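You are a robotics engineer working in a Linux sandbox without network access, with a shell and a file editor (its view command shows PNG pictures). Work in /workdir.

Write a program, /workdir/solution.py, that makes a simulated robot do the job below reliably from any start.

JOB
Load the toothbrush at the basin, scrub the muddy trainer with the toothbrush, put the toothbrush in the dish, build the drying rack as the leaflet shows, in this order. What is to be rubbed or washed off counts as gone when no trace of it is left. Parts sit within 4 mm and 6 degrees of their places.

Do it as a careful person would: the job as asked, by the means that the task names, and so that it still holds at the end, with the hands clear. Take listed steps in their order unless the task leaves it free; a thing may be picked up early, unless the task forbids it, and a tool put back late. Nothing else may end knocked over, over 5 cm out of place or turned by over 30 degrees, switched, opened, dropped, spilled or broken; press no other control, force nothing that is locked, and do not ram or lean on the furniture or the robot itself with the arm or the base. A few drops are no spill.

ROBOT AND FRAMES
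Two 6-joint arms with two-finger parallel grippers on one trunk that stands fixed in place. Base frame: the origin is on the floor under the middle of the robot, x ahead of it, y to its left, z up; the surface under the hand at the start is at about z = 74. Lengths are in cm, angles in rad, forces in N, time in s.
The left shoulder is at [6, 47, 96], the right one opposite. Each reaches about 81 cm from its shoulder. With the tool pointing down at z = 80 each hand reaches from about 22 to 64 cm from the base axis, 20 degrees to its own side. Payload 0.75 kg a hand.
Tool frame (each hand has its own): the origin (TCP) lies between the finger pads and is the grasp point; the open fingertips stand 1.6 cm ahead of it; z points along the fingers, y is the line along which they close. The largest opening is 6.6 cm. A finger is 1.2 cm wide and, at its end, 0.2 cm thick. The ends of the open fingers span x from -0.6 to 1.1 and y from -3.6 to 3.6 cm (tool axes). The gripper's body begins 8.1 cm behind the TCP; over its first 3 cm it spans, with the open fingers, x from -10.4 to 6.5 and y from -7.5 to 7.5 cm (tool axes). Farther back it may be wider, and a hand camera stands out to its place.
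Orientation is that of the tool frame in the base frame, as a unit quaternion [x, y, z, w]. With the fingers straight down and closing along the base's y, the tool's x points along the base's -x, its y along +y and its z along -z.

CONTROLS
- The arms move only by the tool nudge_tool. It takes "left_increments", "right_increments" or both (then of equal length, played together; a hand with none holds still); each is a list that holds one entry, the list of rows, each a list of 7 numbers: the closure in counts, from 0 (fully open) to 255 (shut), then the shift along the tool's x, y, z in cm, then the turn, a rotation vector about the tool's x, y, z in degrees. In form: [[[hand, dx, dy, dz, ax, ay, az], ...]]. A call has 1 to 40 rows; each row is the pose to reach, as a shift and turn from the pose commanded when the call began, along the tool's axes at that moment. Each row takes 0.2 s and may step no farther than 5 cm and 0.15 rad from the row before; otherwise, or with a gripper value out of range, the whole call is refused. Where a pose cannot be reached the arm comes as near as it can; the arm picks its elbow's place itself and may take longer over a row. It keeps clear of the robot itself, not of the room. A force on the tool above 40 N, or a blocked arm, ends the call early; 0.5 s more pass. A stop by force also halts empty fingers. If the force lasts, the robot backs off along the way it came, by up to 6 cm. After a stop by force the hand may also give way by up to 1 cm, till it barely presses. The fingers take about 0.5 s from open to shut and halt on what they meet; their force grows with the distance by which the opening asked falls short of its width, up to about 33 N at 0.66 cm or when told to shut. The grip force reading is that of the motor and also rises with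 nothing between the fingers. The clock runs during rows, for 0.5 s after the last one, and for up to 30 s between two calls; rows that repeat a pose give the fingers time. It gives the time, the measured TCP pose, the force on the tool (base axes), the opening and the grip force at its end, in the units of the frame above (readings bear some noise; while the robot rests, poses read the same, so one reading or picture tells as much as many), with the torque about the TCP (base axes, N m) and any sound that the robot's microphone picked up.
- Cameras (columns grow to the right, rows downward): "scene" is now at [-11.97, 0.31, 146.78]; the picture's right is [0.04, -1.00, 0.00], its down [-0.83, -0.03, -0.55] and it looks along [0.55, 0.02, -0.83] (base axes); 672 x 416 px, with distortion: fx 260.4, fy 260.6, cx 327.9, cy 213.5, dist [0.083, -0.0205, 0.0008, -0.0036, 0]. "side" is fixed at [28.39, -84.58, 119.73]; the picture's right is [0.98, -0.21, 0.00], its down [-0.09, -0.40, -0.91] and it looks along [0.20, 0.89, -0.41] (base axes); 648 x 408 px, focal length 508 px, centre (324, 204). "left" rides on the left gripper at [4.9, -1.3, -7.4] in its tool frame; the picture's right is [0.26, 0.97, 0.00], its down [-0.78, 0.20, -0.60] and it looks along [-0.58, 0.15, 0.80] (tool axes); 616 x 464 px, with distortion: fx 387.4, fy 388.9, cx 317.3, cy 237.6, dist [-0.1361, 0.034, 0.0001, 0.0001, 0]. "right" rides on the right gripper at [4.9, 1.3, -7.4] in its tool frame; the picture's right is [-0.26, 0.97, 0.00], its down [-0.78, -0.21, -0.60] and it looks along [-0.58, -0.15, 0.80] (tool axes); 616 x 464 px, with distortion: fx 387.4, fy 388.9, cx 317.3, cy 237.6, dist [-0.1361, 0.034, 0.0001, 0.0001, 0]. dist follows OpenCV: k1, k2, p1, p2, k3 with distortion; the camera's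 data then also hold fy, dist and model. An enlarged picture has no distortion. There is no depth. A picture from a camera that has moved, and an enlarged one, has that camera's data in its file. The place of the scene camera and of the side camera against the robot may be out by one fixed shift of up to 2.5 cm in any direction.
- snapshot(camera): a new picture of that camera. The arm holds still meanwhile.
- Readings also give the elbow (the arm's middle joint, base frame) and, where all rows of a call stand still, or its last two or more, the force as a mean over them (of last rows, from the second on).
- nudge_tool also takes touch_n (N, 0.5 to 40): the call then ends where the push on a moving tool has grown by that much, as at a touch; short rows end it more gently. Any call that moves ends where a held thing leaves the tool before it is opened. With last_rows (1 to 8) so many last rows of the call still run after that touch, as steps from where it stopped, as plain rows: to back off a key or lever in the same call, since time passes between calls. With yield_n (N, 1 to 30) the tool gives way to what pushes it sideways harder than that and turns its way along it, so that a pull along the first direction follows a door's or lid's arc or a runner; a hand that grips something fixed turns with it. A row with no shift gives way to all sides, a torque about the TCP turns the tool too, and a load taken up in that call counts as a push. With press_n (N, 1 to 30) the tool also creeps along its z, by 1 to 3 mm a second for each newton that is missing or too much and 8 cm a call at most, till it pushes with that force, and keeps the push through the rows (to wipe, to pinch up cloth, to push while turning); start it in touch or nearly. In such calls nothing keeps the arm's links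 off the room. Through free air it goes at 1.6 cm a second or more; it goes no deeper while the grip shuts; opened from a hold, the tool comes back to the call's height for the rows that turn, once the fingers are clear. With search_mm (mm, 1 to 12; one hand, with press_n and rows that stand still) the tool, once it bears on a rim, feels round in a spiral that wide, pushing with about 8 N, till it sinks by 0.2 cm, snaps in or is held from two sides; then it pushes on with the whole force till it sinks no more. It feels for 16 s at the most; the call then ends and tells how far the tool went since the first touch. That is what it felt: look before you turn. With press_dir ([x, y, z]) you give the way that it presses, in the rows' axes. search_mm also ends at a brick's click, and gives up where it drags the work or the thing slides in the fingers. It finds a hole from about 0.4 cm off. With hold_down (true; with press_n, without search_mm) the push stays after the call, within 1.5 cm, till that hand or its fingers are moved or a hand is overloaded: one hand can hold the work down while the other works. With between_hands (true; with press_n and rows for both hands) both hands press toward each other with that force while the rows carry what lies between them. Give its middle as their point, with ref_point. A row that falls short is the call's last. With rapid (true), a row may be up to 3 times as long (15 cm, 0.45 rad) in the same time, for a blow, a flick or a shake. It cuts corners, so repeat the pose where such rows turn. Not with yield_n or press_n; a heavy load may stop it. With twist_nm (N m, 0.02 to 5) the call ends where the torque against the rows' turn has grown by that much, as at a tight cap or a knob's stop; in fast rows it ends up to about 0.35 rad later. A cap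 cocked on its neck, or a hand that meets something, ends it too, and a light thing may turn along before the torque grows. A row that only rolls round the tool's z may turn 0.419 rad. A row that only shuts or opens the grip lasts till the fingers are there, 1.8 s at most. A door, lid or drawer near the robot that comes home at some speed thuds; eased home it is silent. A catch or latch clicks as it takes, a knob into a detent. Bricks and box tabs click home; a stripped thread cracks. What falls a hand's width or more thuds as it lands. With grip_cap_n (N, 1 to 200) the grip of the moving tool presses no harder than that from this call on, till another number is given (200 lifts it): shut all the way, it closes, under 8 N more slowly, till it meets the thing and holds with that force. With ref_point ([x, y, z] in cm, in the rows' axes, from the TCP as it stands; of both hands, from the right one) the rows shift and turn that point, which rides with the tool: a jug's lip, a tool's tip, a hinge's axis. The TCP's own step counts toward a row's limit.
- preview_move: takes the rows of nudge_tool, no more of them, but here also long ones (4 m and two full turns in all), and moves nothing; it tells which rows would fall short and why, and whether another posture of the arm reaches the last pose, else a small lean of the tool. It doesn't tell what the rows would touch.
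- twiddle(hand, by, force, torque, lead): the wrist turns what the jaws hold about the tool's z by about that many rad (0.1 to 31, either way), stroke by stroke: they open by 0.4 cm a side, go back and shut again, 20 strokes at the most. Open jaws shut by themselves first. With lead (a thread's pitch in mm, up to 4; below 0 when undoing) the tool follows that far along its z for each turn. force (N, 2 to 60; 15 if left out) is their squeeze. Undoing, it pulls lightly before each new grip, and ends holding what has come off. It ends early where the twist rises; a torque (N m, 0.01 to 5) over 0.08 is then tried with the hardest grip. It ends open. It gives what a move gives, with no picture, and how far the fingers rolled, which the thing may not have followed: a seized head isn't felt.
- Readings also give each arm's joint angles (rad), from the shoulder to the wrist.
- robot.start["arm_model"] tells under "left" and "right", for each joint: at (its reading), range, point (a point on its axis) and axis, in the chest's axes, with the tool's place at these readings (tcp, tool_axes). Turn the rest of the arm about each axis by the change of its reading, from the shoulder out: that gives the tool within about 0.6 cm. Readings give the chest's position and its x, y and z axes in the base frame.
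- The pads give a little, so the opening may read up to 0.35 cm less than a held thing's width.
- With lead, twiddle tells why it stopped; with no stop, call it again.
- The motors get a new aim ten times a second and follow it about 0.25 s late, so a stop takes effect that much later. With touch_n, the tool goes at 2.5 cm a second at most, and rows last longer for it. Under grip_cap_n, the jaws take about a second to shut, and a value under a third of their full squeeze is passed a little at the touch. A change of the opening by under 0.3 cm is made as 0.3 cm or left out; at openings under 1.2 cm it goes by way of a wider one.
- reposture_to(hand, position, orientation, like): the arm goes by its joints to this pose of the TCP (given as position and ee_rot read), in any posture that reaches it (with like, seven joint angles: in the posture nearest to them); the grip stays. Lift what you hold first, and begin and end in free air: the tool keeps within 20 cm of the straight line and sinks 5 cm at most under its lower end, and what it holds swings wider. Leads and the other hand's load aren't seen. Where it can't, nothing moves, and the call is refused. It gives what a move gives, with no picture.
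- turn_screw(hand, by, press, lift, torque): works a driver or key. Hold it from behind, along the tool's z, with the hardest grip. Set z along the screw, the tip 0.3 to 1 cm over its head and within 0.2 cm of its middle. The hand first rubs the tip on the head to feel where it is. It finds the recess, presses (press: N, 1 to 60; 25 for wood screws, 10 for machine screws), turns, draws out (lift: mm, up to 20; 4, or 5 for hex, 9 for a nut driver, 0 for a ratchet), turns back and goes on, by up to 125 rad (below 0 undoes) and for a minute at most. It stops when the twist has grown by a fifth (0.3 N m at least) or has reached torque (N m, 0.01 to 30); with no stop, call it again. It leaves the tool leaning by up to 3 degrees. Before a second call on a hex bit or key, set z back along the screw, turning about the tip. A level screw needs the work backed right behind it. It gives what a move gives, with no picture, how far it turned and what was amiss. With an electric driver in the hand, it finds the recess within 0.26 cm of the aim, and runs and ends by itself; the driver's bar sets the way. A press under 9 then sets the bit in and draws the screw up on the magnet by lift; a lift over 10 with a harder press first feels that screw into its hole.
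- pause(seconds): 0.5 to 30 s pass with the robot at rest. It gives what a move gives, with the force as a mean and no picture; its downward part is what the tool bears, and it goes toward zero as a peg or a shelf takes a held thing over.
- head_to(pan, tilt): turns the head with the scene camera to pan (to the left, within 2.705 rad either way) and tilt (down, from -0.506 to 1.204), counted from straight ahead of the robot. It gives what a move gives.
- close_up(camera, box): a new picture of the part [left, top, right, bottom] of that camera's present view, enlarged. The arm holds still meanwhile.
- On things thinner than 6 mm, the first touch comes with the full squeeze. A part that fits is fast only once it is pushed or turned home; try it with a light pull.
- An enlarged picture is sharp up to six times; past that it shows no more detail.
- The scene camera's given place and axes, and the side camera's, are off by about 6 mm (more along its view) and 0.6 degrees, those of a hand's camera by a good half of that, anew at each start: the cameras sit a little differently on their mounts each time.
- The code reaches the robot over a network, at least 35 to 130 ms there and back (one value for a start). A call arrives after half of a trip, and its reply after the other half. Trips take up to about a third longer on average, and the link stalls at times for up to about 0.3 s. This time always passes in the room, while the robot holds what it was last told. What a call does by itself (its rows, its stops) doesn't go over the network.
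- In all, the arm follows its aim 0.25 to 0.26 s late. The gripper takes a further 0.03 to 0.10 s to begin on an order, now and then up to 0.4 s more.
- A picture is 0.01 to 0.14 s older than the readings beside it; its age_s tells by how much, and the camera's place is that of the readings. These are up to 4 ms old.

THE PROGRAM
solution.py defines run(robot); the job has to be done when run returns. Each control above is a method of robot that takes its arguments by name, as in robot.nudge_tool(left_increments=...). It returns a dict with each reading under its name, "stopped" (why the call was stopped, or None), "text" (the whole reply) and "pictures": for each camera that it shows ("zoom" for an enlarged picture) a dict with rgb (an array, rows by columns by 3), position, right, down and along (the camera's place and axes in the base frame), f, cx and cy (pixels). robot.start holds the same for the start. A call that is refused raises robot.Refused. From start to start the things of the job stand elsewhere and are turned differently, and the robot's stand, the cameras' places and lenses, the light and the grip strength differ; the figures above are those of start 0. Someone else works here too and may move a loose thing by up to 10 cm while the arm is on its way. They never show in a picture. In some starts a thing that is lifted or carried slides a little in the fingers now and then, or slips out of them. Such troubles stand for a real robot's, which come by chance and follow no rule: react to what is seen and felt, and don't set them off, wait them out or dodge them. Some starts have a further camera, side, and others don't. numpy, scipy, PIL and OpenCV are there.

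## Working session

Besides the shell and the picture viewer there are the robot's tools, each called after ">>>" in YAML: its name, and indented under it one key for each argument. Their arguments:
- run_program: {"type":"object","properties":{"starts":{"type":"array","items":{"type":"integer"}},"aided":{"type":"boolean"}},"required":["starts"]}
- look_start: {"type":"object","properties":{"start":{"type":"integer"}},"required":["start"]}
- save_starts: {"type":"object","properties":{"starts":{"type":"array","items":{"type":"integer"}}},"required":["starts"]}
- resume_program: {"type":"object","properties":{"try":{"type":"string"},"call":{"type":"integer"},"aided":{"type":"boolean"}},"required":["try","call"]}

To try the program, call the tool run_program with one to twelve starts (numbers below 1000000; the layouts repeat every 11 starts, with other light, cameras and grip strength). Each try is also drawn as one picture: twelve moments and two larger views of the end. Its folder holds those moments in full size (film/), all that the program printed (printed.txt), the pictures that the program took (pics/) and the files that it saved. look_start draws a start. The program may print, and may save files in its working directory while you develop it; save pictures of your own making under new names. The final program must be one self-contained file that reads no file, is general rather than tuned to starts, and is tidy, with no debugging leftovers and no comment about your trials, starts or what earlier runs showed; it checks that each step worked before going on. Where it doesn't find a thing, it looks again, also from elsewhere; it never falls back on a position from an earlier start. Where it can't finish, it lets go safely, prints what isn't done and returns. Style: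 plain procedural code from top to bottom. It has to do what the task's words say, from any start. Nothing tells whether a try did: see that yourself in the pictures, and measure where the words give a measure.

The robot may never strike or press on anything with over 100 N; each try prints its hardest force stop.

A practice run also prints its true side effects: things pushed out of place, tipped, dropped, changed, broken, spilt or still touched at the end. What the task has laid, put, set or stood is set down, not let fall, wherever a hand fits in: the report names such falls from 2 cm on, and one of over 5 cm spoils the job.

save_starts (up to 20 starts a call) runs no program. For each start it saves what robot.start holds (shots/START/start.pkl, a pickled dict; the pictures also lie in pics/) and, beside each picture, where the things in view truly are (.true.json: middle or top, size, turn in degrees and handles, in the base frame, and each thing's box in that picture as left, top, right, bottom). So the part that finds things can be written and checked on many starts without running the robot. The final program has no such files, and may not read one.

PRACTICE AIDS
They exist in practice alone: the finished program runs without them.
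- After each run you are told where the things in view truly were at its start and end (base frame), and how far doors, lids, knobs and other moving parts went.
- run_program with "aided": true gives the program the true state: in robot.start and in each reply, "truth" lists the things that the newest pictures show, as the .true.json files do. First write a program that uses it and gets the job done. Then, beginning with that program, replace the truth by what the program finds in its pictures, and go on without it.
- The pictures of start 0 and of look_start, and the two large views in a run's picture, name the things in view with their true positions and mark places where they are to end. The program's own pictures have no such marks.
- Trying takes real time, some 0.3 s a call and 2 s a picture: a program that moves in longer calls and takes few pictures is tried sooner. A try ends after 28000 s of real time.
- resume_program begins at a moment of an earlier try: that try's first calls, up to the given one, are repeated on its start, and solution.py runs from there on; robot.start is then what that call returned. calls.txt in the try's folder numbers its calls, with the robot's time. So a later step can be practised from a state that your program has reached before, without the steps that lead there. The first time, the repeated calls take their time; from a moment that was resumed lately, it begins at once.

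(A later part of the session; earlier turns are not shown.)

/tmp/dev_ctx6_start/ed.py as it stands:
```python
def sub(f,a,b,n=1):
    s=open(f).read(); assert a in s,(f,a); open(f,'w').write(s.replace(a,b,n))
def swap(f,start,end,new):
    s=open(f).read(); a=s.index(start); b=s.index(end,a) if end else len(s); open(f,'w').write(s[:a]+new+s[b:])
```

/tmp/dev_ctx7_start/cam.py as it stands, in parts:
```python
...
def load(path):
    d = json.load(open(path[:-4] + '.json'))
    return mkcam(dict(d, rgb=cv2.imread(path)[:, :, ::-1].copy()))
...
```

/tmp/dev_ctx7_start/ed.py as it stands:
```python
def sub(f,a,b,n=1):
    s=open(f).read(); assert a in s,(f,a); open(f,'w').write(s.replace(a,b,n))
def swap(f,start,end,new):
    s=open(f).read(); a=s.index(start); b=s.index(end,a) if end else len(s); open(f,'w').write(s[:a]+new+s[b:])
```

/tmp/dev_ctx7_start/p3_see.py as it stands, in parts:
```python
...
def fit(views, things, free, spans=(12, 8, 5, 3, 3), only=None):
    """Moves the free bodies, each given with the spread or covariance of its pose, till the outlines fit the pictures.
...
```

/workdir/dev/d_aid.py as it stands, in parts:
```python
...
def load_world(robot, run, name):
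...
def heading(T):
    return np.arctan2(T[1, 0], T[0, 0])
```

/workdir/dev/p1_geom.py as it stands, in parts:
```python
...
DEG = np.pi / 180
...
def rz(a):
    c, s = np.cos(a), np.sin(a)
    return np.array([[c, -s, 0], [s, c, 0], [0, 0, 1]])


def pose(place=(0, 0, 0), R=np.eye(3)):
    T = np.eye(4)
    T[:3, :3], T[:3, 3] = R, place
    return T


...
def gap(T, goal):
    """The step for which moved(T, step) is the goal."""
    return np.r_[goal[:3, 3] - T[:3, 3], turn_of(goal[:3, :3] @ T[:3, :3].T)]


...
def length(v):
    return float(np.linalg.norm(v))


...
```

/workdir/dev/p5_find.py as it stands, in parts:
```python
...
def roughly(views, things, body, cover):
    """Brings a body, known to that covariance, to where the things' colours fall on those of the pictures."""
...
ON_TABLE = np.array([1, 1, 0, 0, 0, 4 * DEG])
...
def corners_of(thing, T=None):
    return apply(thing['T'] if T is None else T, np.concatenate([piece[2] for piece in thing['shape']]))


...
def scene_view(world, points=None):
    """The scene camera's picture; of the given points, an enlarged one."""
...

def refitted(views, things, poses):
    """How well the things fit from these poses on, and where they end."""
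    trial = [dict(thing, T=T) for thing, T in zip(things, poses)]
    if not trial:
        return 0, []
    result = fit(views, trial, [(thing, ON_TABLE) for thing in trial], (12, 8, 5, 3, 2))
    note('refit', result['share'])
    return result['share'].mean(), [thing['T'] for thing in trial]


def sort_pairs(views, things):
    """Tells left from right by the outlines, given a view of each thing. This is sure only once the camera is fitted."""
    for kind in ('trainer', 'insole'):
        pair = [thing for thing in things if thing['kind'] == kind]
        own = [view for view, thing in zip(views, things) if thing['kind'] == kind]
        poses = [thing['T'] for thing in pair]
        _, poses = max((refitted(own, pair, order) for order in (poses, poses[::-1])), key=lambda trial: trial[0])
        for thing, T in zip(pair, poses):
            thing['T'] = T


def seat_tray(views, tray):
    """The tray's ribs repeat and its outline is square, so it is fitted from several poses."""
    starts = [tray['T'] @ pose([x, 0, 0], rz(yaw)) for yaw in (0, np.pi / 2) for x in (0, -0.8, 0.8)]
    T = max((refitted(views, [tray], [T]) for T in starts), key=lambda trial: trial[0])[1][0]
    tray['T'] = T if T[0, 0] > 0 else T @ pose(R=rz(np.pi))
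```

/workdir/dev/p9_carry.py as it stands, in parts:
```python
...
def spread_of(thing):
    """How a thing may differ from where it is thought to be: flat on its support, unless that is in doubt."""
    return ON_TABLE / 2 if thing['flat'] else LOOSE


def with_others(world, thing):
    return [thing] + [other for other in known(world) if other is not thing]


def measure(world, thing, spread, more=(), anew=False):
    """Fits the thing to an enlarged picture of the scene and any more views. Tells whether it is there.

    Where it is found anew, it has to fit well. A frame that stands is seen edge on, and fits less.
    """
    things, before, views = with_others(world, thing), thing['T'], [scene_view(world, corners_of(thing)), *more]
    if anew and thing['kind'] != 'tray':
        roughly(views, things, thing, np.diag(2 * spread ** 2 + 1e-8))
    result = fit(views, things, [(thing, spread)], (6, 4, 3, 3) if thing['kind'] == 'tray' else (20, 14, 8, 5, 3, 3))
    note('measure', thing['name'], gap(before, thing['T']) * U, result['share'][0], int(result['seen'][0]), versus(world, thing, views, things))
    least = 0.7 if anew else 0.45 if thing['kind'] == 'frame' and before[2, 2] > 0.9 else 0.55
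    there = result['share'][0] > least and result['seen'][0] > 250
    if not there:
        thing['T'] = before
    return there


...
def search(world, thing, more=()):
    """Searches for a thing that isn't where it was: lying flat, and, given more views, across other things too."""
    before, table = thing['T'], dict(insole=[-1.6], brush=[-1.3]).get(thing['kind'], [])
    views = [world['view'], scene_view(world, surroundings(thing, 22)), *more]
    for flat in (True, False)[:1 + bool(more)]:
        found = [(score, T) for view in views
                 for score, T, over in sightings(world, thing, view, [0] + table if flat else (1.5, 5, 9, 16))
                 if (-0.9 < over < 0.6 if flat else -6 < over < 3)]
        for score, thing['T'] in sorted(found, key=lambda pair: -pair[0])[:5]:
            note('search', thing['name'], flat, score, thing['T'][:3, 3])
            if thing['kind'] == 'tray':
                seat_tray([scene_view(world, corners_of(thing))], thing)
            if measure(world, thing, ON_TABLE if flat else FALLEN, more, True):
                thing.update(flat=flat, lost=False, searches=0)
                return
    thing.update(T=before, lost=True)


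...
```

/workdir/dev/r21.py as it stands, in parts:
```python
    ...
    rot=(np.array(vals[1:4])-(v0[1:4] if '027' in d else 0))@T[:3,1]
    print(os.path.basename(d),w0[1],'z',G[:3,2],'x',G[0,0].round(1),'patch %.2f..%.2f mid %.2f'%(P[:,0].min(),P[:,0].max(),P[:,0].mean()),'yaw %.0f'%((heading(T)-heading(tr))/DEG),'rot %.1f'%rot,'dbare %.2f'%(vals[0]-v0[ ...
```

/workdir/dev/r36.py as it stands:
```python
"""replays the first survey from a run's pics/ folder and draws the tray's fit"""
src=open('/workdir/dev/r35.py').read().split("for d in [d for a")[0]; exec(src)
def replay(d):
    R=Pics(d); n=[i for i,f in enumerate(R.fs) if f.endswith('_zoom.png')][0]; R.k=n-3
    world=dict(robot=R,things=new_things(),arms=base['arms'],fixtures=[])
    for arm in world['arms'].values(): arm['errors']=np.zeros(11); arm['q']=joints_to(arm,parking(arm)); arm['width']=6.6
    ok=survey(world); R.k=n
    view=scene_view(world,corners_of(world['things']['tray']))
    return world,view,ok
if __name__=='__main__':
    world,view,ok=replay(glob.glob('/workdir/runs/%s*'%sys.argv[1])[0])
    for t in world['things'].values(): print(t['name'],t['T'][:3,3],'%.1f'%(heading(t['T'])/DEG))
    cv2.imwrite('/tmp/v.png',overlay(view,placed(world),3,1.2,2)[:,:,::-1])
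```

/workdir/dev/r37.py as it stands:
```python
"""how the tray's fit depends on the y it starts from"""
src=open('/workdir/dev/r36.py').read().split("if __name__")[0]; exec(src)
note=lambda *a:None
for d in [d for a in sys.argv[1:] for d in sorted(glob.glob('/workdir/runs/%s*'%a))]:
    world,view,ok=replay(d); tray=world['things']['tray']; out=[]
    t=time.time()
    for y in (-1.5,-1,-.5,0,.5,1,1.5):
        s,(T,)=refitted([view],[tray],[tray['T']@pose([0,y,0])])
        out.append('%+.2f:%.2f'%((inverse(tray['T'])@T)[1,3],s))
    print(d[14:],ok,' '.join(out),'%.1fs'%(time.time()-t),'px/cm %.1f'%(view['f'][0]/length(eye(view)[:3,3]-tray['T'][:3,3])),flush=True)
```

```bash
cd /workdir/runs && grep -l " search tray" */notes.txt; f=$(grep -l " search tray" */notes.txt | head -1); grep -n -B6 -A8 " search tray" $f | cut -c1-170; grep "measure tray" 043_start78/notes.txt | cut -c1-120 | head -30; grep "measure tray" 042_start78/notes.txt | cut -c1-120 | head -12
```

```text
027_start16/notes.txt
81- 393 bare 0.20 [13.5  -0.02 -4.82]
82- 404 look toothbrush hand [-0.01 -0.01 -0.05 -0.    0.   -0.01] thing [-0.01 -0.03 -0.09 -0.19 -0.68  0.03] 0.99 1026 #177 err [ 0.91 -0.02  0.15] yaw -16.5/-17.0 tilt
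83- 411 down [-0.56  0.09  1.73  4.03 14.58  0.37] 4.14
84- 421 measure tray [ 0.09 -0.03 -0.    0.    0.   -0.99] 0.41 9401 #186
85- 422 measure toothbrush [ 0.35  0.02  0.   -0.   -0.    0.2 ] 0.97 730 #187 err [1.01 0.08 0.03] yaw -15.9/-16.0 tilt 0.0/180
86- 422 measure right trainer [ 0.04  0.02 -0.    0.   -0.    0.  ] 0.95 904 #188 err [1.23 0.01 0.  ] yaw 1.9/2.0 tilt 0.0/0
87: 423 search tray 0.86 [ 1.72  0.07  0.   -0.   -0.   -3.91]
88- 424 refit [1.]
89- 424 refit [1.]
90- 424 refit [0.51]
91- 424 refit [0.18]
92- 424 refit [0.23]
93- 424 refit [0.24]
94- 425 measure tray [ 0.01 -0.   -0.    0.    0.    0.  ] 1.00 9482 #190
95- 430 look toothbrush hand [-0.07  0.05 -0.09  0.01  0.   -0.04] thing [ 0.23 -0.06  0.   -0.   -0.   -0.15] 0.94 1148 #193 err [ 0.01 -0.    0.03] yaw -16.0/-16.0 tilt
  52 measure tray [ 0.01  0.    0.    0.   -0.    0.01] 1.00 9177 #45
 130 measure tray [ 0. -0.  0.  0.  0. -0.] 1.00 9177 #85
 297 measure tray [-0.   -0.   -0.    0.    0.    0.01] 1.00 9182 #155
 300 measure tray [ 0. -0.  0.  0. -0. -0.] 1.00 9176 #159
 334 measure tray [-0.    0.   -0.    0.    0.    0.01] 1.00 6140 #186
 379 measure tray [-0.01  0.   -0.    0.    0.   -0.01] 0.99 6142 #213
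 416 measure tray [ 0.01  0.05 -0.    0.    0.   -0.03] 0.99 6151 #234
 418 measure tray [ 0. -0.  0.  0.  0. -0.] 0.99 6160 #236
 459 measure tray [-0. -0.  0.  0.  0. -0.] 0.97 3098 #257
 500 measure tray [ 0.02 -0.05  0.    0.   -0.    0.02] 0.97 3062 #282
 502 measure tray [-0.01  0.    0.    0.   -0.   -0.  ] 0.97 3068 #284
 561 measure tray [-0.   -0.   -0.    0.    0.   -0.01] 0.96 2930 #322
 564 measure tray [ 0.  0. -0.  0. -0.  0.] 0.94 2942 #326
 610 measure tray [-0. -0.  0.  0. -0. -0.] 0.96 2942 #351
 665 measure tray [-0.   -0.   -0.    0.   -0.    0.01] 0.95 2794 #385
 666 measure tray [-0.    0.   -0.    0.    0.   -0.01] 0.95 2794 #387
 717 measure tray [ 0. -0. -0.  0. -0. -0.] 0.95 2794 #421
 722 measure tray [-0.  0. -0.  0. -0.  0.] 0.93 2789 #427
 771 measure tray [ 0. -0.  0.  0. -0. -0.] 0.93 2636 #462
 775 measure tray [-0.    0.   -0.    0.   -0.    0.01] 0.93 2624 #468
 817 measure tray [ 0.   -0.    0.   -0.   -0.   -0.01] 0.94 2186 #493
 858 measure tray [-0.  0.  0.  0. -0.  0.] 0.93 2595 #522
 862 measure tray [ 0.  0.  0.  0. -0. -0.] 0.93 2577 #528
 888 measure tray [ 0. -0.  0.  0. -0. -0.] 0.95 2460 #553
  83 measure tray [ 0.01  0.    0.    0.   -0.    0.  ] 1.00 9177 #45
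 188 measure tray [ 0.  0.  0.  0. -0.  0.] 1.00 9177 #81
 349 measure tray [-0.   -0.   -0.    0.    0.   -0.01] 1.00 9177 #147
 353 measure tray [-0.    0.   -0.    0.    0.    0.01] 1.00 9183 #152
 404 measure tray [ 0.  0.  0.  0. -0.  0.] 0.76 9177 #178
 442 measure tray [ 0.02  0.05  0.    0.   -0.   -0.03] 0.77 9176 #199
 487 measure tray [-0.    0.03  0.    0.    0.   -0.03] 0.76 9193 #224
 490 measure tray [ 0. -0. -0.  0.  0.  0.] 0.99 6172 #227
 529 measure tray [-0.01 -0.    0.    0.    0.   -0.  ] 0.64 6166 #246
 573 measure tray [ 0.01 -0.02  0.    0.    0.    0.01] 0.63 6151 #271
 576 measure tray [-0.  0.  0.  0. -0. -0.] 0.97 3122 #274
 593 measure tray [-0. -0.  0.  0.  0.  0.] 0.96 3122 #286
```

```bash
cd /workdir/dev && cat > /tmp/e1.py <<'EOF'
from ed import *
swap('p5_find.py','def refitted(','def sort_pairs(','''def refitted(views, things, poses, others=()):
    """How well the things fit from these poses on, among the others, and where they end."""
    trial = [dict(thing, T=T) for thing, T in zip(things, poses)]
    if not trial:
        return 0, []
    result = fit(views, [*trial, *others], [(thing, ON_TABLE) for thing in trial], (12, 8, 5, 3, 2))
    note('refit', result['share'][:len(trial)])
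    return result['share'][:len(trial)].mean(), [thing['T'] for thing in trial]


''')
swap('p5_find.py','def seat_tray(',None,'''def seat_tray(views, tray, others=()):
    """The tray's ribs repeat and its outline is square, so it is fitted from poses all round, till none fits better."""
    steps = [pose([x, 0, 0], rz(yaw)) for yaw in (0, np.pi / 2) for x in (0, -0.8, 0.8, -2, 2)]
    steps += [pose([0, y, 0]) for y in (-2, -1.5, -1, -0.5, 0.5, 1, 1.5, 2)]
    share, (tray['T'],) = refitted(views, [tray], [tray['T']], others)
    while True:
        best, (T,) = max((refitted(views, [tray], [tray['T'] @ step], others) for step in steps), key=lambda trial: trial[0])
        if best < share + 0.02:
            return
        share, tray['T'] = best, T if T[0, 0] > 0 else T @ pose(R=rz(np.pi))
''')
sub('p9_carry.py','''    if anew and thing['kind'] != 'tray':
        roughly(views, things, thing, np.diag(2 * spread ** 2 + 1e-8))
''','''    if thing['kind'] == 'tray':
        if fit(views, things, [], (3,))['share'][0] < 0.9:
            seat_tray(views[:1], thing, things[1:])
    elif anew:
        roughly(views, things, thing, np.diag(2 * spread ** 2 + 1e-8))
''')
sub('p9_carry.py','''            if thing['kind'] == 'tray':
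                seat_tray([scene_view(world, corners_of(thing))], thing)
''','')
EOF
cp p5_find.py /tmp/p5_045.py; cp p9_carry.py /tmp/p9_045.py; PYTHONPATH=. python3 /tmp/e1.py; grep -n "def save_world" -A14 *.py | head -30; cat dv2.py; python3 r37.py 045_start86
```

```text
d_aid.py:38:def save_world(world, name):
d_aid.py-39-    pickle.dump({k: v for k, v in world.items() if k != 'robot'}, open(name + '.pkl', 'wb'))
d_aid.py-40-    note('saved', name, 'after call', len(world['robot'].log) - 1)
d_aid.py-41-U = np.array([1, 1, 1, 57.3, 57.3, 57.3])
d_aid.py-42-LOOKS = []
d_aid.py-43-def versus(world, thing, views, things):
d_aid.py-44-    """saves the overlay and compares with the truth"""
d_aid.py-45-    ims = []
d_aid.py-46-    for v in views:
d_aid.py-47-        im = np.clip(215 * np.maximum(v['image'], 0) ** .75, 0, 255).astype(np.uint8); im[~v['valid']] //= 2
d_aid.py-48-        p = outline(v, things, 5.0)
d_aid.py-49-        if p is not None:
d_aid.py-50-            off, f = find_borders(v, p, 3)
d_aid.py-51-            for q, o, ff in zip(p['pixel'], off, f): cv2.circle(im, tuple(np.int32(np.rint(q * 8))), 7, (0, 255, 0) if ff and abs(o) < 1.8 else (255, 0, 0), -1, cv2.LINE_AA, 3)
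d_aid.py-52-        ims.append(cv2.resize(im, (int(im.shape[1] * 416 / im.shape[0]), 416), interpolation=cv2.INTER_AREA))
--
d_aid.py:64:def save_world(world, name):
d_aid.py-65-    n = world.get('calls', 0) + len(world['robot'].log) - 1
d_aid.py-66-    pickle.dump(dict({k: v for k, v in world.items() if k not in ('robot', 'troubles')}, calls=n), open(name + '.pkl', 'wb'))
d_aid.py-67-    note('saved', name, 'after call', n)
d_aid.py-68-plain_in_order = in_order
d_aid.py-69-def in_order(world):
d_aid.py-70-    order = plain_in_order(world); world['order'] = [t['name'] for t in order]; return order
d_aid.py-71-def load_world(robot, run, name):
d_aid.py-72-    world = pickle.load(open('/workdir/runs/%s/%s.pkl' % (run, name), 'rb')); world['robot'] = robot
d_aid.py-73-    fresh = new_things()
d_aid.py-74-    world['troubles'] = (Mishap, getattr(robot, 'Refused', Mishap), ValueError, LookupError, cv2.error)
d_aid.py-75-    world.setdefault('wet', True); world.setdefault('random', np.random.default_rng(0)); world.setdefault('span', (-45, 55))
d_aid.py-76-    if world['fixtures'] and not isinstance(world['fixtures'][0], dict):
d_aid.py-77-        w0 = pickle.load(open('/workdir/runs/%s/w0.pkl' % run, 'rb')); w0['fixtures'] = []; w0['span'] = table_span(w0['view']); add_fixtures(w0); world['fixtures'], world['span'] = w0['fixtures'], w0['span']
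import pickle,json,glob,sys,time
for f in sorted(glob.glob('/workdir/dev/p[0-9a-z]_*.py'))+['/workdir/dev/d_aid.py']:
    exec(compile(open(f).read(),f,'exec'))
np.set_printoptions(precision=2, suppress=True, linewidth=200)
def tone(view,gain=1.): return np.clip(215*gain*np.maximum(view['image'],0)**.75,0,255).astype(np.uint8)
def overlay(view, things, span=4, gain=1.0, scale=1):
    im = cv2.resize(tone(view,gain), None, fx=scale, fy=scale)
    p = outline(view, things, 4.0)
    if p is not None:
        off, f = find_borders(view, p, span)
        for q, o, ff in zip(p['pixel'], off, f):
            cv2.circle(im, tuple(np.int32(np.rint(((q + .5) * scale - .5) * 8))), 6, (0, 255, 0) if ff and abs(o) < 1.8 else (255, 0, 0), -1, cv2.LINE_AA, 3)
    return im
def wire(view,things,gain=1.,scale=1):
    im = cv2.resize(tone(view,gain), None, fx=scale, fy=scale)
    for n,t,p,_ in paint(view,things)[1]: cv2.polylines(im,[np.int32(((p+.5)*scale-.5)*8)],True,(255,255,0),1,cv2.LINE_AA,3)
    return im
def show(ims, n=2, name='/workdir/m.png'):
    if not isinstance(ims, list): ims = [ims]; n = 1
    h = max(i.shape[0] for i in ims); w = max(i.shape[1] for i in ims); W = np.zeros((h * ((len(ims) + n - 1) // n), w * n, 3), np.uint8)
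    for k, i in enumerate(ims): W[k // n * h:k // n * h + i.shape[0], k % n * w:k % n * w + i.shape[1]] = i
    cv2.imwrite(name, W[:, :, ::-1])
def read_pose(r, h): return pose(r[h + '_position'], Rotation.from_quat(r[h + '_ee_rot']).as_matrix())
045_start86 True -1.57:0.87 -1.01:0.89 +0.00:1.00 +0.00:1.00 +0.00:1.00 +1.01:0.89 +1.58:0.86 0.2s px/cm 14.2
```

```bash
cd /workdir/dev && cat > r38.py <<'EOF'
"""measure() of the tray from displaced beliefs, at each stage of a build"""
exec(open('/workdir/dev/replay.py').read())
note=lambda *a:None
versus=lambda *a:''
class One:
    class Refused(Exception): pass
    def __init__(s,r): s.r=r; s.log=[0]
    def close_up(s,**k): return s.r
rng=np.random.default_rng(1)
for run in sys.argv[1:]:
    log=pickle.load(open('/workdir/runs/%s/log.pkl'%run,'rb'))
    for n in (2,4,5,6,7,8,9,10):
        k0=pickle.load(open('/workdir/runs/%s/w%d.pkl'%(run,n),'rb'))['calls']
        k=[i for i in range(k0+1,len(log)) if log[i][0]=='close_up'][0]
        world=load_world(One(log[k][2]),run,'w%d'%n); tray=world['things']['tray']; T0=tray['T'].copy(); out=[]
        t=time.time()
        base=fit([scene_view(world,corners_of(tray))],with_others(world,tray),[],(3,))['share'][0]
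        trial=dict(tray); seat_tray([scene_view(world,corners_of(tray))],trial,with_others(world,tray)[1:])
        for d in [(0,.6,0),(0,-1,0),(2,0,0),(1.7,0,-4),(-1,1.3,1),(4,0,0),(0,4,0),(-3,3,3)]:
            tray['T']=T0@pose([d[0],d[1],0],rz(d[2]*DEG))
            ok=measure(world,tray,spread_of(tray)); e=length(gap(T0,tray['T'])[:3])
            out.append('%s%.2f'%('' if ok else 'lost ',e))
        print(run,n,'share %.2f'%base,'reseat %.2f'%length(gap(T0,trial['T'])[:3]),out,'%.0fs'%(time.time()-t),flush=True)
EOF
python3 r38.py 043_start78 043_start81
```

```text
043_start78 2 share 0.00 reseat 0.00 ['lost 0.60', 'lost 1.00', 'lost 2.00', 'lost 1.70', 'lost 1.64', 'lost 4.00', 'lost 4.00', 'lost 4.24'] 5s
043_start78 4 share 0.99 reseat 0.00 ['0.00', '0.00', '0.00', '0.00', '0.00', '0.00', '0.00', '0.00'] 20s
043_start78 5 share 0.97 reseat 0.01 ['0.01', '0.01', '0.01', '0.01', '0.01', '0.01', '0.01', '0.01'] 19s
043_start78 6 share 0.94 reseat 0.00 ['0.00', '0.00', '0.00', '0.00', '0.00', '0.00', 'lost 4.00', '0.00'] 20s
043_start78 7 share 0.95 reseat 0.00 ['0.00', '0.00', '0.00', '0.00', '0.00', '0.00', '0.00', '0.00'] 25s
043_start78 8 share 0.93 reseat 0.00 ['0.00', '0.00', '0.00', '0.00', '0.00', '0.00', '0.00', '0.00'] 24s
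043_start78 9 share 0.93 reseat 0.00 ['0.00', '0.00', '0.00', '0.00', '0.00', '0.00', '0.00', '0.00'] 25s
043_start78 10 share 0.94 reseat 0.00 ['0.00', '0.00', '0.00', '0.00', '0.00', '0.00', '0.00', '0.00'] 25s
043_start81 2 share 0.00 reseat 0.00 ['lost 0.60', 'lost 1.00', 'lost 2.00', 'lost 1.70', 'lost 1.64', 'lost 4.00', 'lost 4.00', 'lost 4.24'] 5s
043_start81 4 share 0.99 reseat 0.00 ['0.00', '0.00', '0.00', '0.00', '0.00', '0.00', '0.00', '0.00'] 21s
043_start81 5 share 0.97 reseat 0.00 ['0.00', '0.00', '0.00', '0.00', '0.00', '0.00', '0.00', '0.00'] 25s
043_start81 6 share 0.95 reseat 0.00 ['0.00', '0.00', '0.00', '0.00', '0.00', '0.00', '0.00', 'lost 4.24'] 24s
043_start81 7 share 0.95 reseat 0.00 ['0.00', '0.00', '0.00', '0.00', '0.00', '0.00', '0.00', '4.00'] 23s
043_start81 8 share 0.95 reseat 0.00 ['0.00', '0.00', '0.00', '0.00', '0.00', '0.00', '0.00', 'lost 4.24'] 23s
043_start81 9 share 0.94 reseat 0.00 ['0.00', '0.00', '0.00', '0.00', '0.00', '0.00', '0.00', '0.00'] 26s
043_start81 10 share 0.95 reseat 0.00 ['0.00', '0.00', '0.00', '0.00', '0.00', '0.00', '0.00', '0.00'] 29s
```

```bash
cd /workdir/dev && PYTHONPATH=. python3 - <<'EOF'
from ed import *
sub('p5_find.py','''    steps = [pose([x, 0, 0], rz(yaw)) for yaw in (0, np.pi / 2) for x in (0, -0.8, 0.8, -2, 2)]
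    steps += [pose([0, y, 0]) for y in (-2, -1.5, -1, -0.5, 0.5, 1, 1.5, 2)]
''','''    shifts = [(x, 0, 0) for x in (-4, -2, -0.8, 0.8, 2, 4)] + [(0, y, 0) for y in (-2, -1.5, -1, -0.5, 0.5, 1, 1.5, 2)]
    steps = [pose(shift) for shift in shifts] + [pose([x, 0, 0], rz(np.pi / 2)) for x in (0, -0.8, 0.8)]
''')
EOF
cat > r39.py <<'EOF'
"""survey replay: tray's share and pose, all things' shares"""
src=open('/workdir/dev/r36.py').read().split("if __name__")[0]; exec(src)
for d in [d for a in sys.argv[1:] for d in sorted(glob.glob('/workdir/runs/%s*'%a))]:
    N=[]; note=lambda *a:N.append(a)
    try: world,view,ok=replay(d)
    except AssertionError as e: print(d[14:],'replay n/a'); continue
    sh=[a[1] for a in N if a[0]=='survey'][0]; th=world['things']; y=lambda n: th[n]['T'][1,3]
    print(d[14:],ok,'tray %.2f'%sh[0],'min %.2f'%sh.min(),'yaw %.0f'%(heading(th['tray']['T'])/DEG),end=' | ',flush=True)
EOF
nproc; (python3 r39.py 036 038 > /tmp/a.txt & python3 r39.py 039 042 > /tmp/b.txt & python3 r39.py 044 045 > /tmp/c.txt & python3 r38.py 043_start81 > /tmp/d.txt; wait); cat /tmp/a.txt /tmp/b.txt /tmp/c.txt | tr '|' '\n' | paste - - ; cat /tmp/d.txt
```

```text
2
036_start38 True tray 1.00 min 0.88 yaw 2 	 036_start39 True tray 1.00 min 0.89 yaw 1 
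 036_start40 True tray 1.00 min 0.86 yaw -1 	 036_start41 True tray 1.00 min 0.90 yaw -3 
 036_start42 True tray 1.00 min 0.83 yaw -2 	 036_start43 True tray 1.00 min 0.91 yaw 3 
 036_start44 True tray 1.00 min 0.92 yaw 1 	 036_start45 True tray 1.00 min 0.94 yaw 1 
 036_start46 True tray 1.00 min 0.87 yaw -0 	 036_start47 True tray 1.00 min 0.91 yaw -1 
 036_start48 True tray 1.00 min 0.87 yaw 1 	 036_start49 True tray 1.00 min 0.86 yaw 2 
 038_start50 True tray 1.00 min 0.91 yaw 1 	 038_start51 True tray 1.00 min 0.86 yaw -2 
 038_start52 True tray 1.00 min 0.93 yaw -2 	 038_start53 True tray 1.00 min 0.84 yaw -2 
 038_start54 True tray 1.00 min 0.88 yaw 4 	 038_start55 True tray 1.00 min 0.92 yaw 2 
 038_start56 True tray 1.00 min 0.85 yaw 0 	 038_start57 True tray 1.00 min 0.85 yaw 0 
 038_start58 True tray 1.00 min 0.93 yaw 0 	 038_start59 True tray 1.00 min 0.85 yaw 1 
 038_start60 True tray 1.00 min 0.93 yaw 3 	 038_start61 True tray 1.00 min 0.89 yaw 2 
 039_start62 True tray 1.00 min 0.84 yaw -1 	 039_start63 True tray 1.00 min 0.94 yaw -1 
 039_start64 True tray 1.00 min 0.85 yaw -3 	 039_start65 True tray 1.00 min 0.85 yaw 3 
 039_start66 True tray 1.00 min 0.86 yaw 1 	 039_start67 True tray 1.00 min 0.85 yaw -0 
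 039_start68 True tray 1.00 min 0.93 yaw -1 	 039_start69 True tray 1.00 min 0.86 yaw -1 
 039_start70 True tray 1.00 min 0.92 yaw 1 	 039_start71 True tray 1.00 min 0.89 yaw 2 
 039_start72 True tray 1.00 min 0.89 yaw 1 	 039_start73 True tray 1.00 min 0.80 yaw -1 
 042_start74 False tray 1.00 min 0.22 yaw -2 	 042_start75 True tray 1.00 min 0.85 yaw -2 
 042_start76 True tray 1.00 min 0.86 yaw 3 	 042_start77 True tray 1.00 min 0.83 yaw 1 
 042_start78 True tray 1.00 min 0.89 yaw -0 	 042_start79 True tray 1.00 min 0.88 yaw -0 
 042_start80 True tray 1.00 min 0.89 yaw -0 	 042_start81 True tray 1.00 min 0.82 yaw -0 
 042_start82 True tray 1.00 min 0.90 yaw 2 	 042_start83 True tray 1.00 min 0.84 yaw 1 
 042_start84 True tray 1.00 min 0.85 yaw -1 	 044_start85 True tray 1.00 min 0.89 yaw -2 
 044_start86 True tray 1.00 min 0.86 yaw -3 	 044_start87 True tray 1.00 min 0.86 yaw 3 
 044_start88 True tray 1.00 min 0.92 yaw 1 	 044_start89 True tray 1.00 min 0.86 yaw -0 
 044_start90 True tray 1.00 min 0.88 yaw 0 	 044_start91 True tray 1.00 min 0.93 yaw -1 
 044_start92 True tray 1.00 min 0.84 yaw 1 	 044_start93 True tray 1.00 min 0.87 yaw 2 
 044_start94 True tray 1.00 min 0.88 yaw 1 	 044_start95 True tray 1.00 min 0.85 yaw -1 
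 045_start100 True tray 1.00 min 0.88 yaw 1 	 045_start101 True tray 1.00 min 0.88 yaw 0 
 045_start102 True tray 1.00 min 0.95 yaw -0 	 045_start103 True tray 1.00 min 0.86 yaw 1 
 045_start104 True tray 1.00 min 0.91 yaw 2 	 045_start105 True tray 1.00 min 0.85 yaw 1 
 045_start106 True tray 1.00 min 0.85 yaw -1 	 045_start86 True tray 1.00 min 0.86 yaw -3 
 045_start96 True tray 1.00 min 0.95 yaw -2 	 045_start97 True tray 1.00 min 0.88 yaw -2 
 045_start98 True tray 1.00 min 0.86 yaw 3 	 045_start99 True tray 1.00 min 0.83 yaw 2 
 	
043_start81 2 share 0.00 reseat 0.00 ['lost 0.60', 'lost 1.00', 'lost 2.00', 'lost 1.70', 'lost 1.64', 'lost 4.00', 'lost 4.00', 'lost 4.24'] 13s
043_start81 4 share 0.99 reseat 0.00 ['0.00', '0.00', '0.00', '0.00', '0.00', '0.00', '0.00', '0.00'] 52s
043_start81 5 share 0.97 reseat 0.00 ['0.00', '0.00', '0.00', '0.00', '0.00', '0.00', '0.00', 'lost 4.24'] 63s
043_start81 6 share 0.95 reseat 0.00 ['0.00', '0.00', '0.00', '0.00', '0.00', '0.00', '0.00', 'lost 4.24'] 63s
043_start81 7 share 0.95 reseat 0.00 ['0.00', '0.00', '0.00', '0.00', '0.00', '0.00', '0.00', '0.00'] 69s
043_start81 8 share 0.95 reseat 0.00 ['0.00', '0.00', '0.00', '0.00', '0.00', '0.00', '0.00', 'lost 4.24'] 60s
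043_start81 9 share 0.94 reseat 0.00 ['0.00', '0.00', '0.00', '0.00', '0.00', '0.00', '0.00', '0.00'] 49s
043_start81 10 share 0.95 reseat 0.00 ['0.00', '0.00', '0.00', '0.00', '0.00', '0.00', '0.00', '0.00'] 24s
```

```bash
cd /workdir/dev && head -30 ../runs/042_start74/notes.txt | grep -v localise | cut -c1-150; cat ../runs/042_start74/printed.txt; python3 r36.py 042_start74
```

```text
  28 refit [0.56 0.59]
  28 refit [0.48 0.56]
  28 refit [0.7  0.56]
  28 refit [0.36 0.37]
  29 refit [1.]
  29 refit [0.52]
  29 refit [0.51]
  29 refit [0.26]
  30 refit [0.27]
  30 refit [0.3]
  30 survey [1.   0.91 0.98 0.99 0.98 0.97 1.   0.99 0.99 0.22 1.   1.  ]
  47 refit [0.55 0.55]
  47 refit [0.42 0.58]
  48 refit [0.58 0.51]
  48 refit [0.32 0.32]
  49 refit [1.]
  49 refit [0.52]
  49 refit [0.51]
  49 refit [0.22]
  49 refit [0.24]
  49 refit [0.23]
  51 survey [1.   0.89 0.98 1.   0.99 0.96 1.   0.97 0.98 0.98 1.   1.  ]
  72 mount [ 0.05 -0.16 -0.64  0.    0.   -0.01]
  74 errors [-0.95  0.41  0.12  3.61 -1.65  1.79 -0.25 -0.11 -0.16 -0.25 -0.66]
All done.
refit [0.56 0.59]
refit [0.48 0.56]
refit [0.7  0.56]
refit [0.36 0.37]
refit [0.98 0.96]
refit [0.67 0.62]
refit [0.99 1.  ]
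refit [0.5  0.35]
refit [1.]
refit [0.85]
refit [0.9]
refit [0.52]
refit [0.51]
refit [0.91]
refit [0.88]
refit [0.81]
refit [0.84]
refit [0.88]
refit [1.]
refit [1.]
refit [0.87]
refit [0.85]
refit [0.81]
refit [0.26]
refit [0.27]
refit [0.3]
survey [1.   0.9  0.98 0.99 0.98 0.97 1.   0.99 0.99 0.22 1.   1.  ]
tray [41.71  3.46 74.  ] -2.2
basin [76.33 31.26 74.  ] -0.6
dish [35.91 55.64 74.  ] -1.3
toothbrush [63.28 50.49 76.03] 27.1
left trainer [40.38 39.94 74.  ] -0.2
right trainer [42.83 28.04 74.  ] -3.4
frame1 [67.19 18.28 74.6 ] -0.3
frame2 [66.48 -3.95 74.6 ] -1.3
rail1 [ 40.96 -19.54  74.9 ] -90.3
rail2 [ 32.59 -33.45  74.9 ] 85.7
left insole [ 33.1  -27.97  75.6 ] -7.4
right insole [ 31.62 -39.26  75.6 ] -7.4
```

```bash
cd /workdir/dev && python3 final.py && cd .. && python3 -m pyflakes solution.py 2>&1 | head; python3 -c "import ast;ast.parse(open('/workdir/solution.py').read())"; wc -l solution.py; diff /tmp/solution_045.py solution.py; awk 'length>130' solution.py | wc -l; cp solution.py /tmp/solution_046.py; cd dev; python3 toes.py 045
```

```text
1984 lines
python3.13: No module named pyflakes
1984 solution.py
942,943c942,943
< def refitted(views, things, poses):
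<     """How well the things fit from these poses on, and where they end."""
---
> def refitted(views, things, poses, others=()):
>     """How well the things fit from these poses on, among the others, and where they end."""
947,948c947,948
<     result = fit(views, trial, [(thing, ON_TABLE) for thing in trial], (12, 8, 5, 3, 2))
<     return result['share'].mean(), [thing['T'] for thing in trial]
---
>     result = fit(views, [*trial, *others], [(thing, ON_TABLE) for thing in trial], (12, 8, 5, 3, 2))
>     return result['share'][:len(trial)].mean(), [thing['T'] for thing in trial]
962,966c962,971
< def seat_tray(views, tray):
<     """The tray's ribs repeat and its outline is square, so it is fitted from several poses."""
<     starts = [tray['T'] @ pose([x, 0, 0], rz(yaw)) for yaw in (0, np.pi / 2) for x in (0, -0.8, 0.8)]
<     T = max((refitted(views, [tray], [T]) for T in starts), key=lambda trial: trial[0])[1][0]
<     tray['T'] = T if T[0, 0] > 0 else T @ pose(R=rz(np.pi))
---
> def seat_tray(views, tray, others=()):
>     """The tray's ribs repeat and its outline is square, so it is fitted from poses all round, till none fits better."""
>     shifts = [(x, 0, 0) for x in (-4, -2, -0.8, 0.8, 2, 4)] + [(0, y, 0) for y in (-2, -1.5, -1, -0.5, 0.5, 1, 1.5, 2)]
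>     steps = [pose(shift) for shift in shifts] + [pose([x, 0, 0], rz(np.pi / 2)) for x in (0, -0.8, 0.8)]
>     share, (tray['T'],) = refitted(views, [tray], [tray['T']], others)
>     while True:
>         best, (T,) = max((refitted(views, [tray], [tray['T'] @ step], others) for step in steps), key=lambda trial: trial[0])
>         if best < share + 0.02:
>             return
>         share, tray['T'] = best, T if T[0, 0] > 0 else T @ pose(R=rz(np.pi))
1414c1419,1422
<     if anew and thing['kind'] != 'tray':
---
>     if thing['kind'] == 'tray':
>         if fit(views, things, [], (3,))['share'][0] < 0.9:
>             seat_tray(views[:1], thing, things[1:])
>     elif anew:
1459,1460d1466
<             if thing['kind'] == 'tray':
<                 seat_tray([scene_view(world, corners_of(thing))], thing)
0
```

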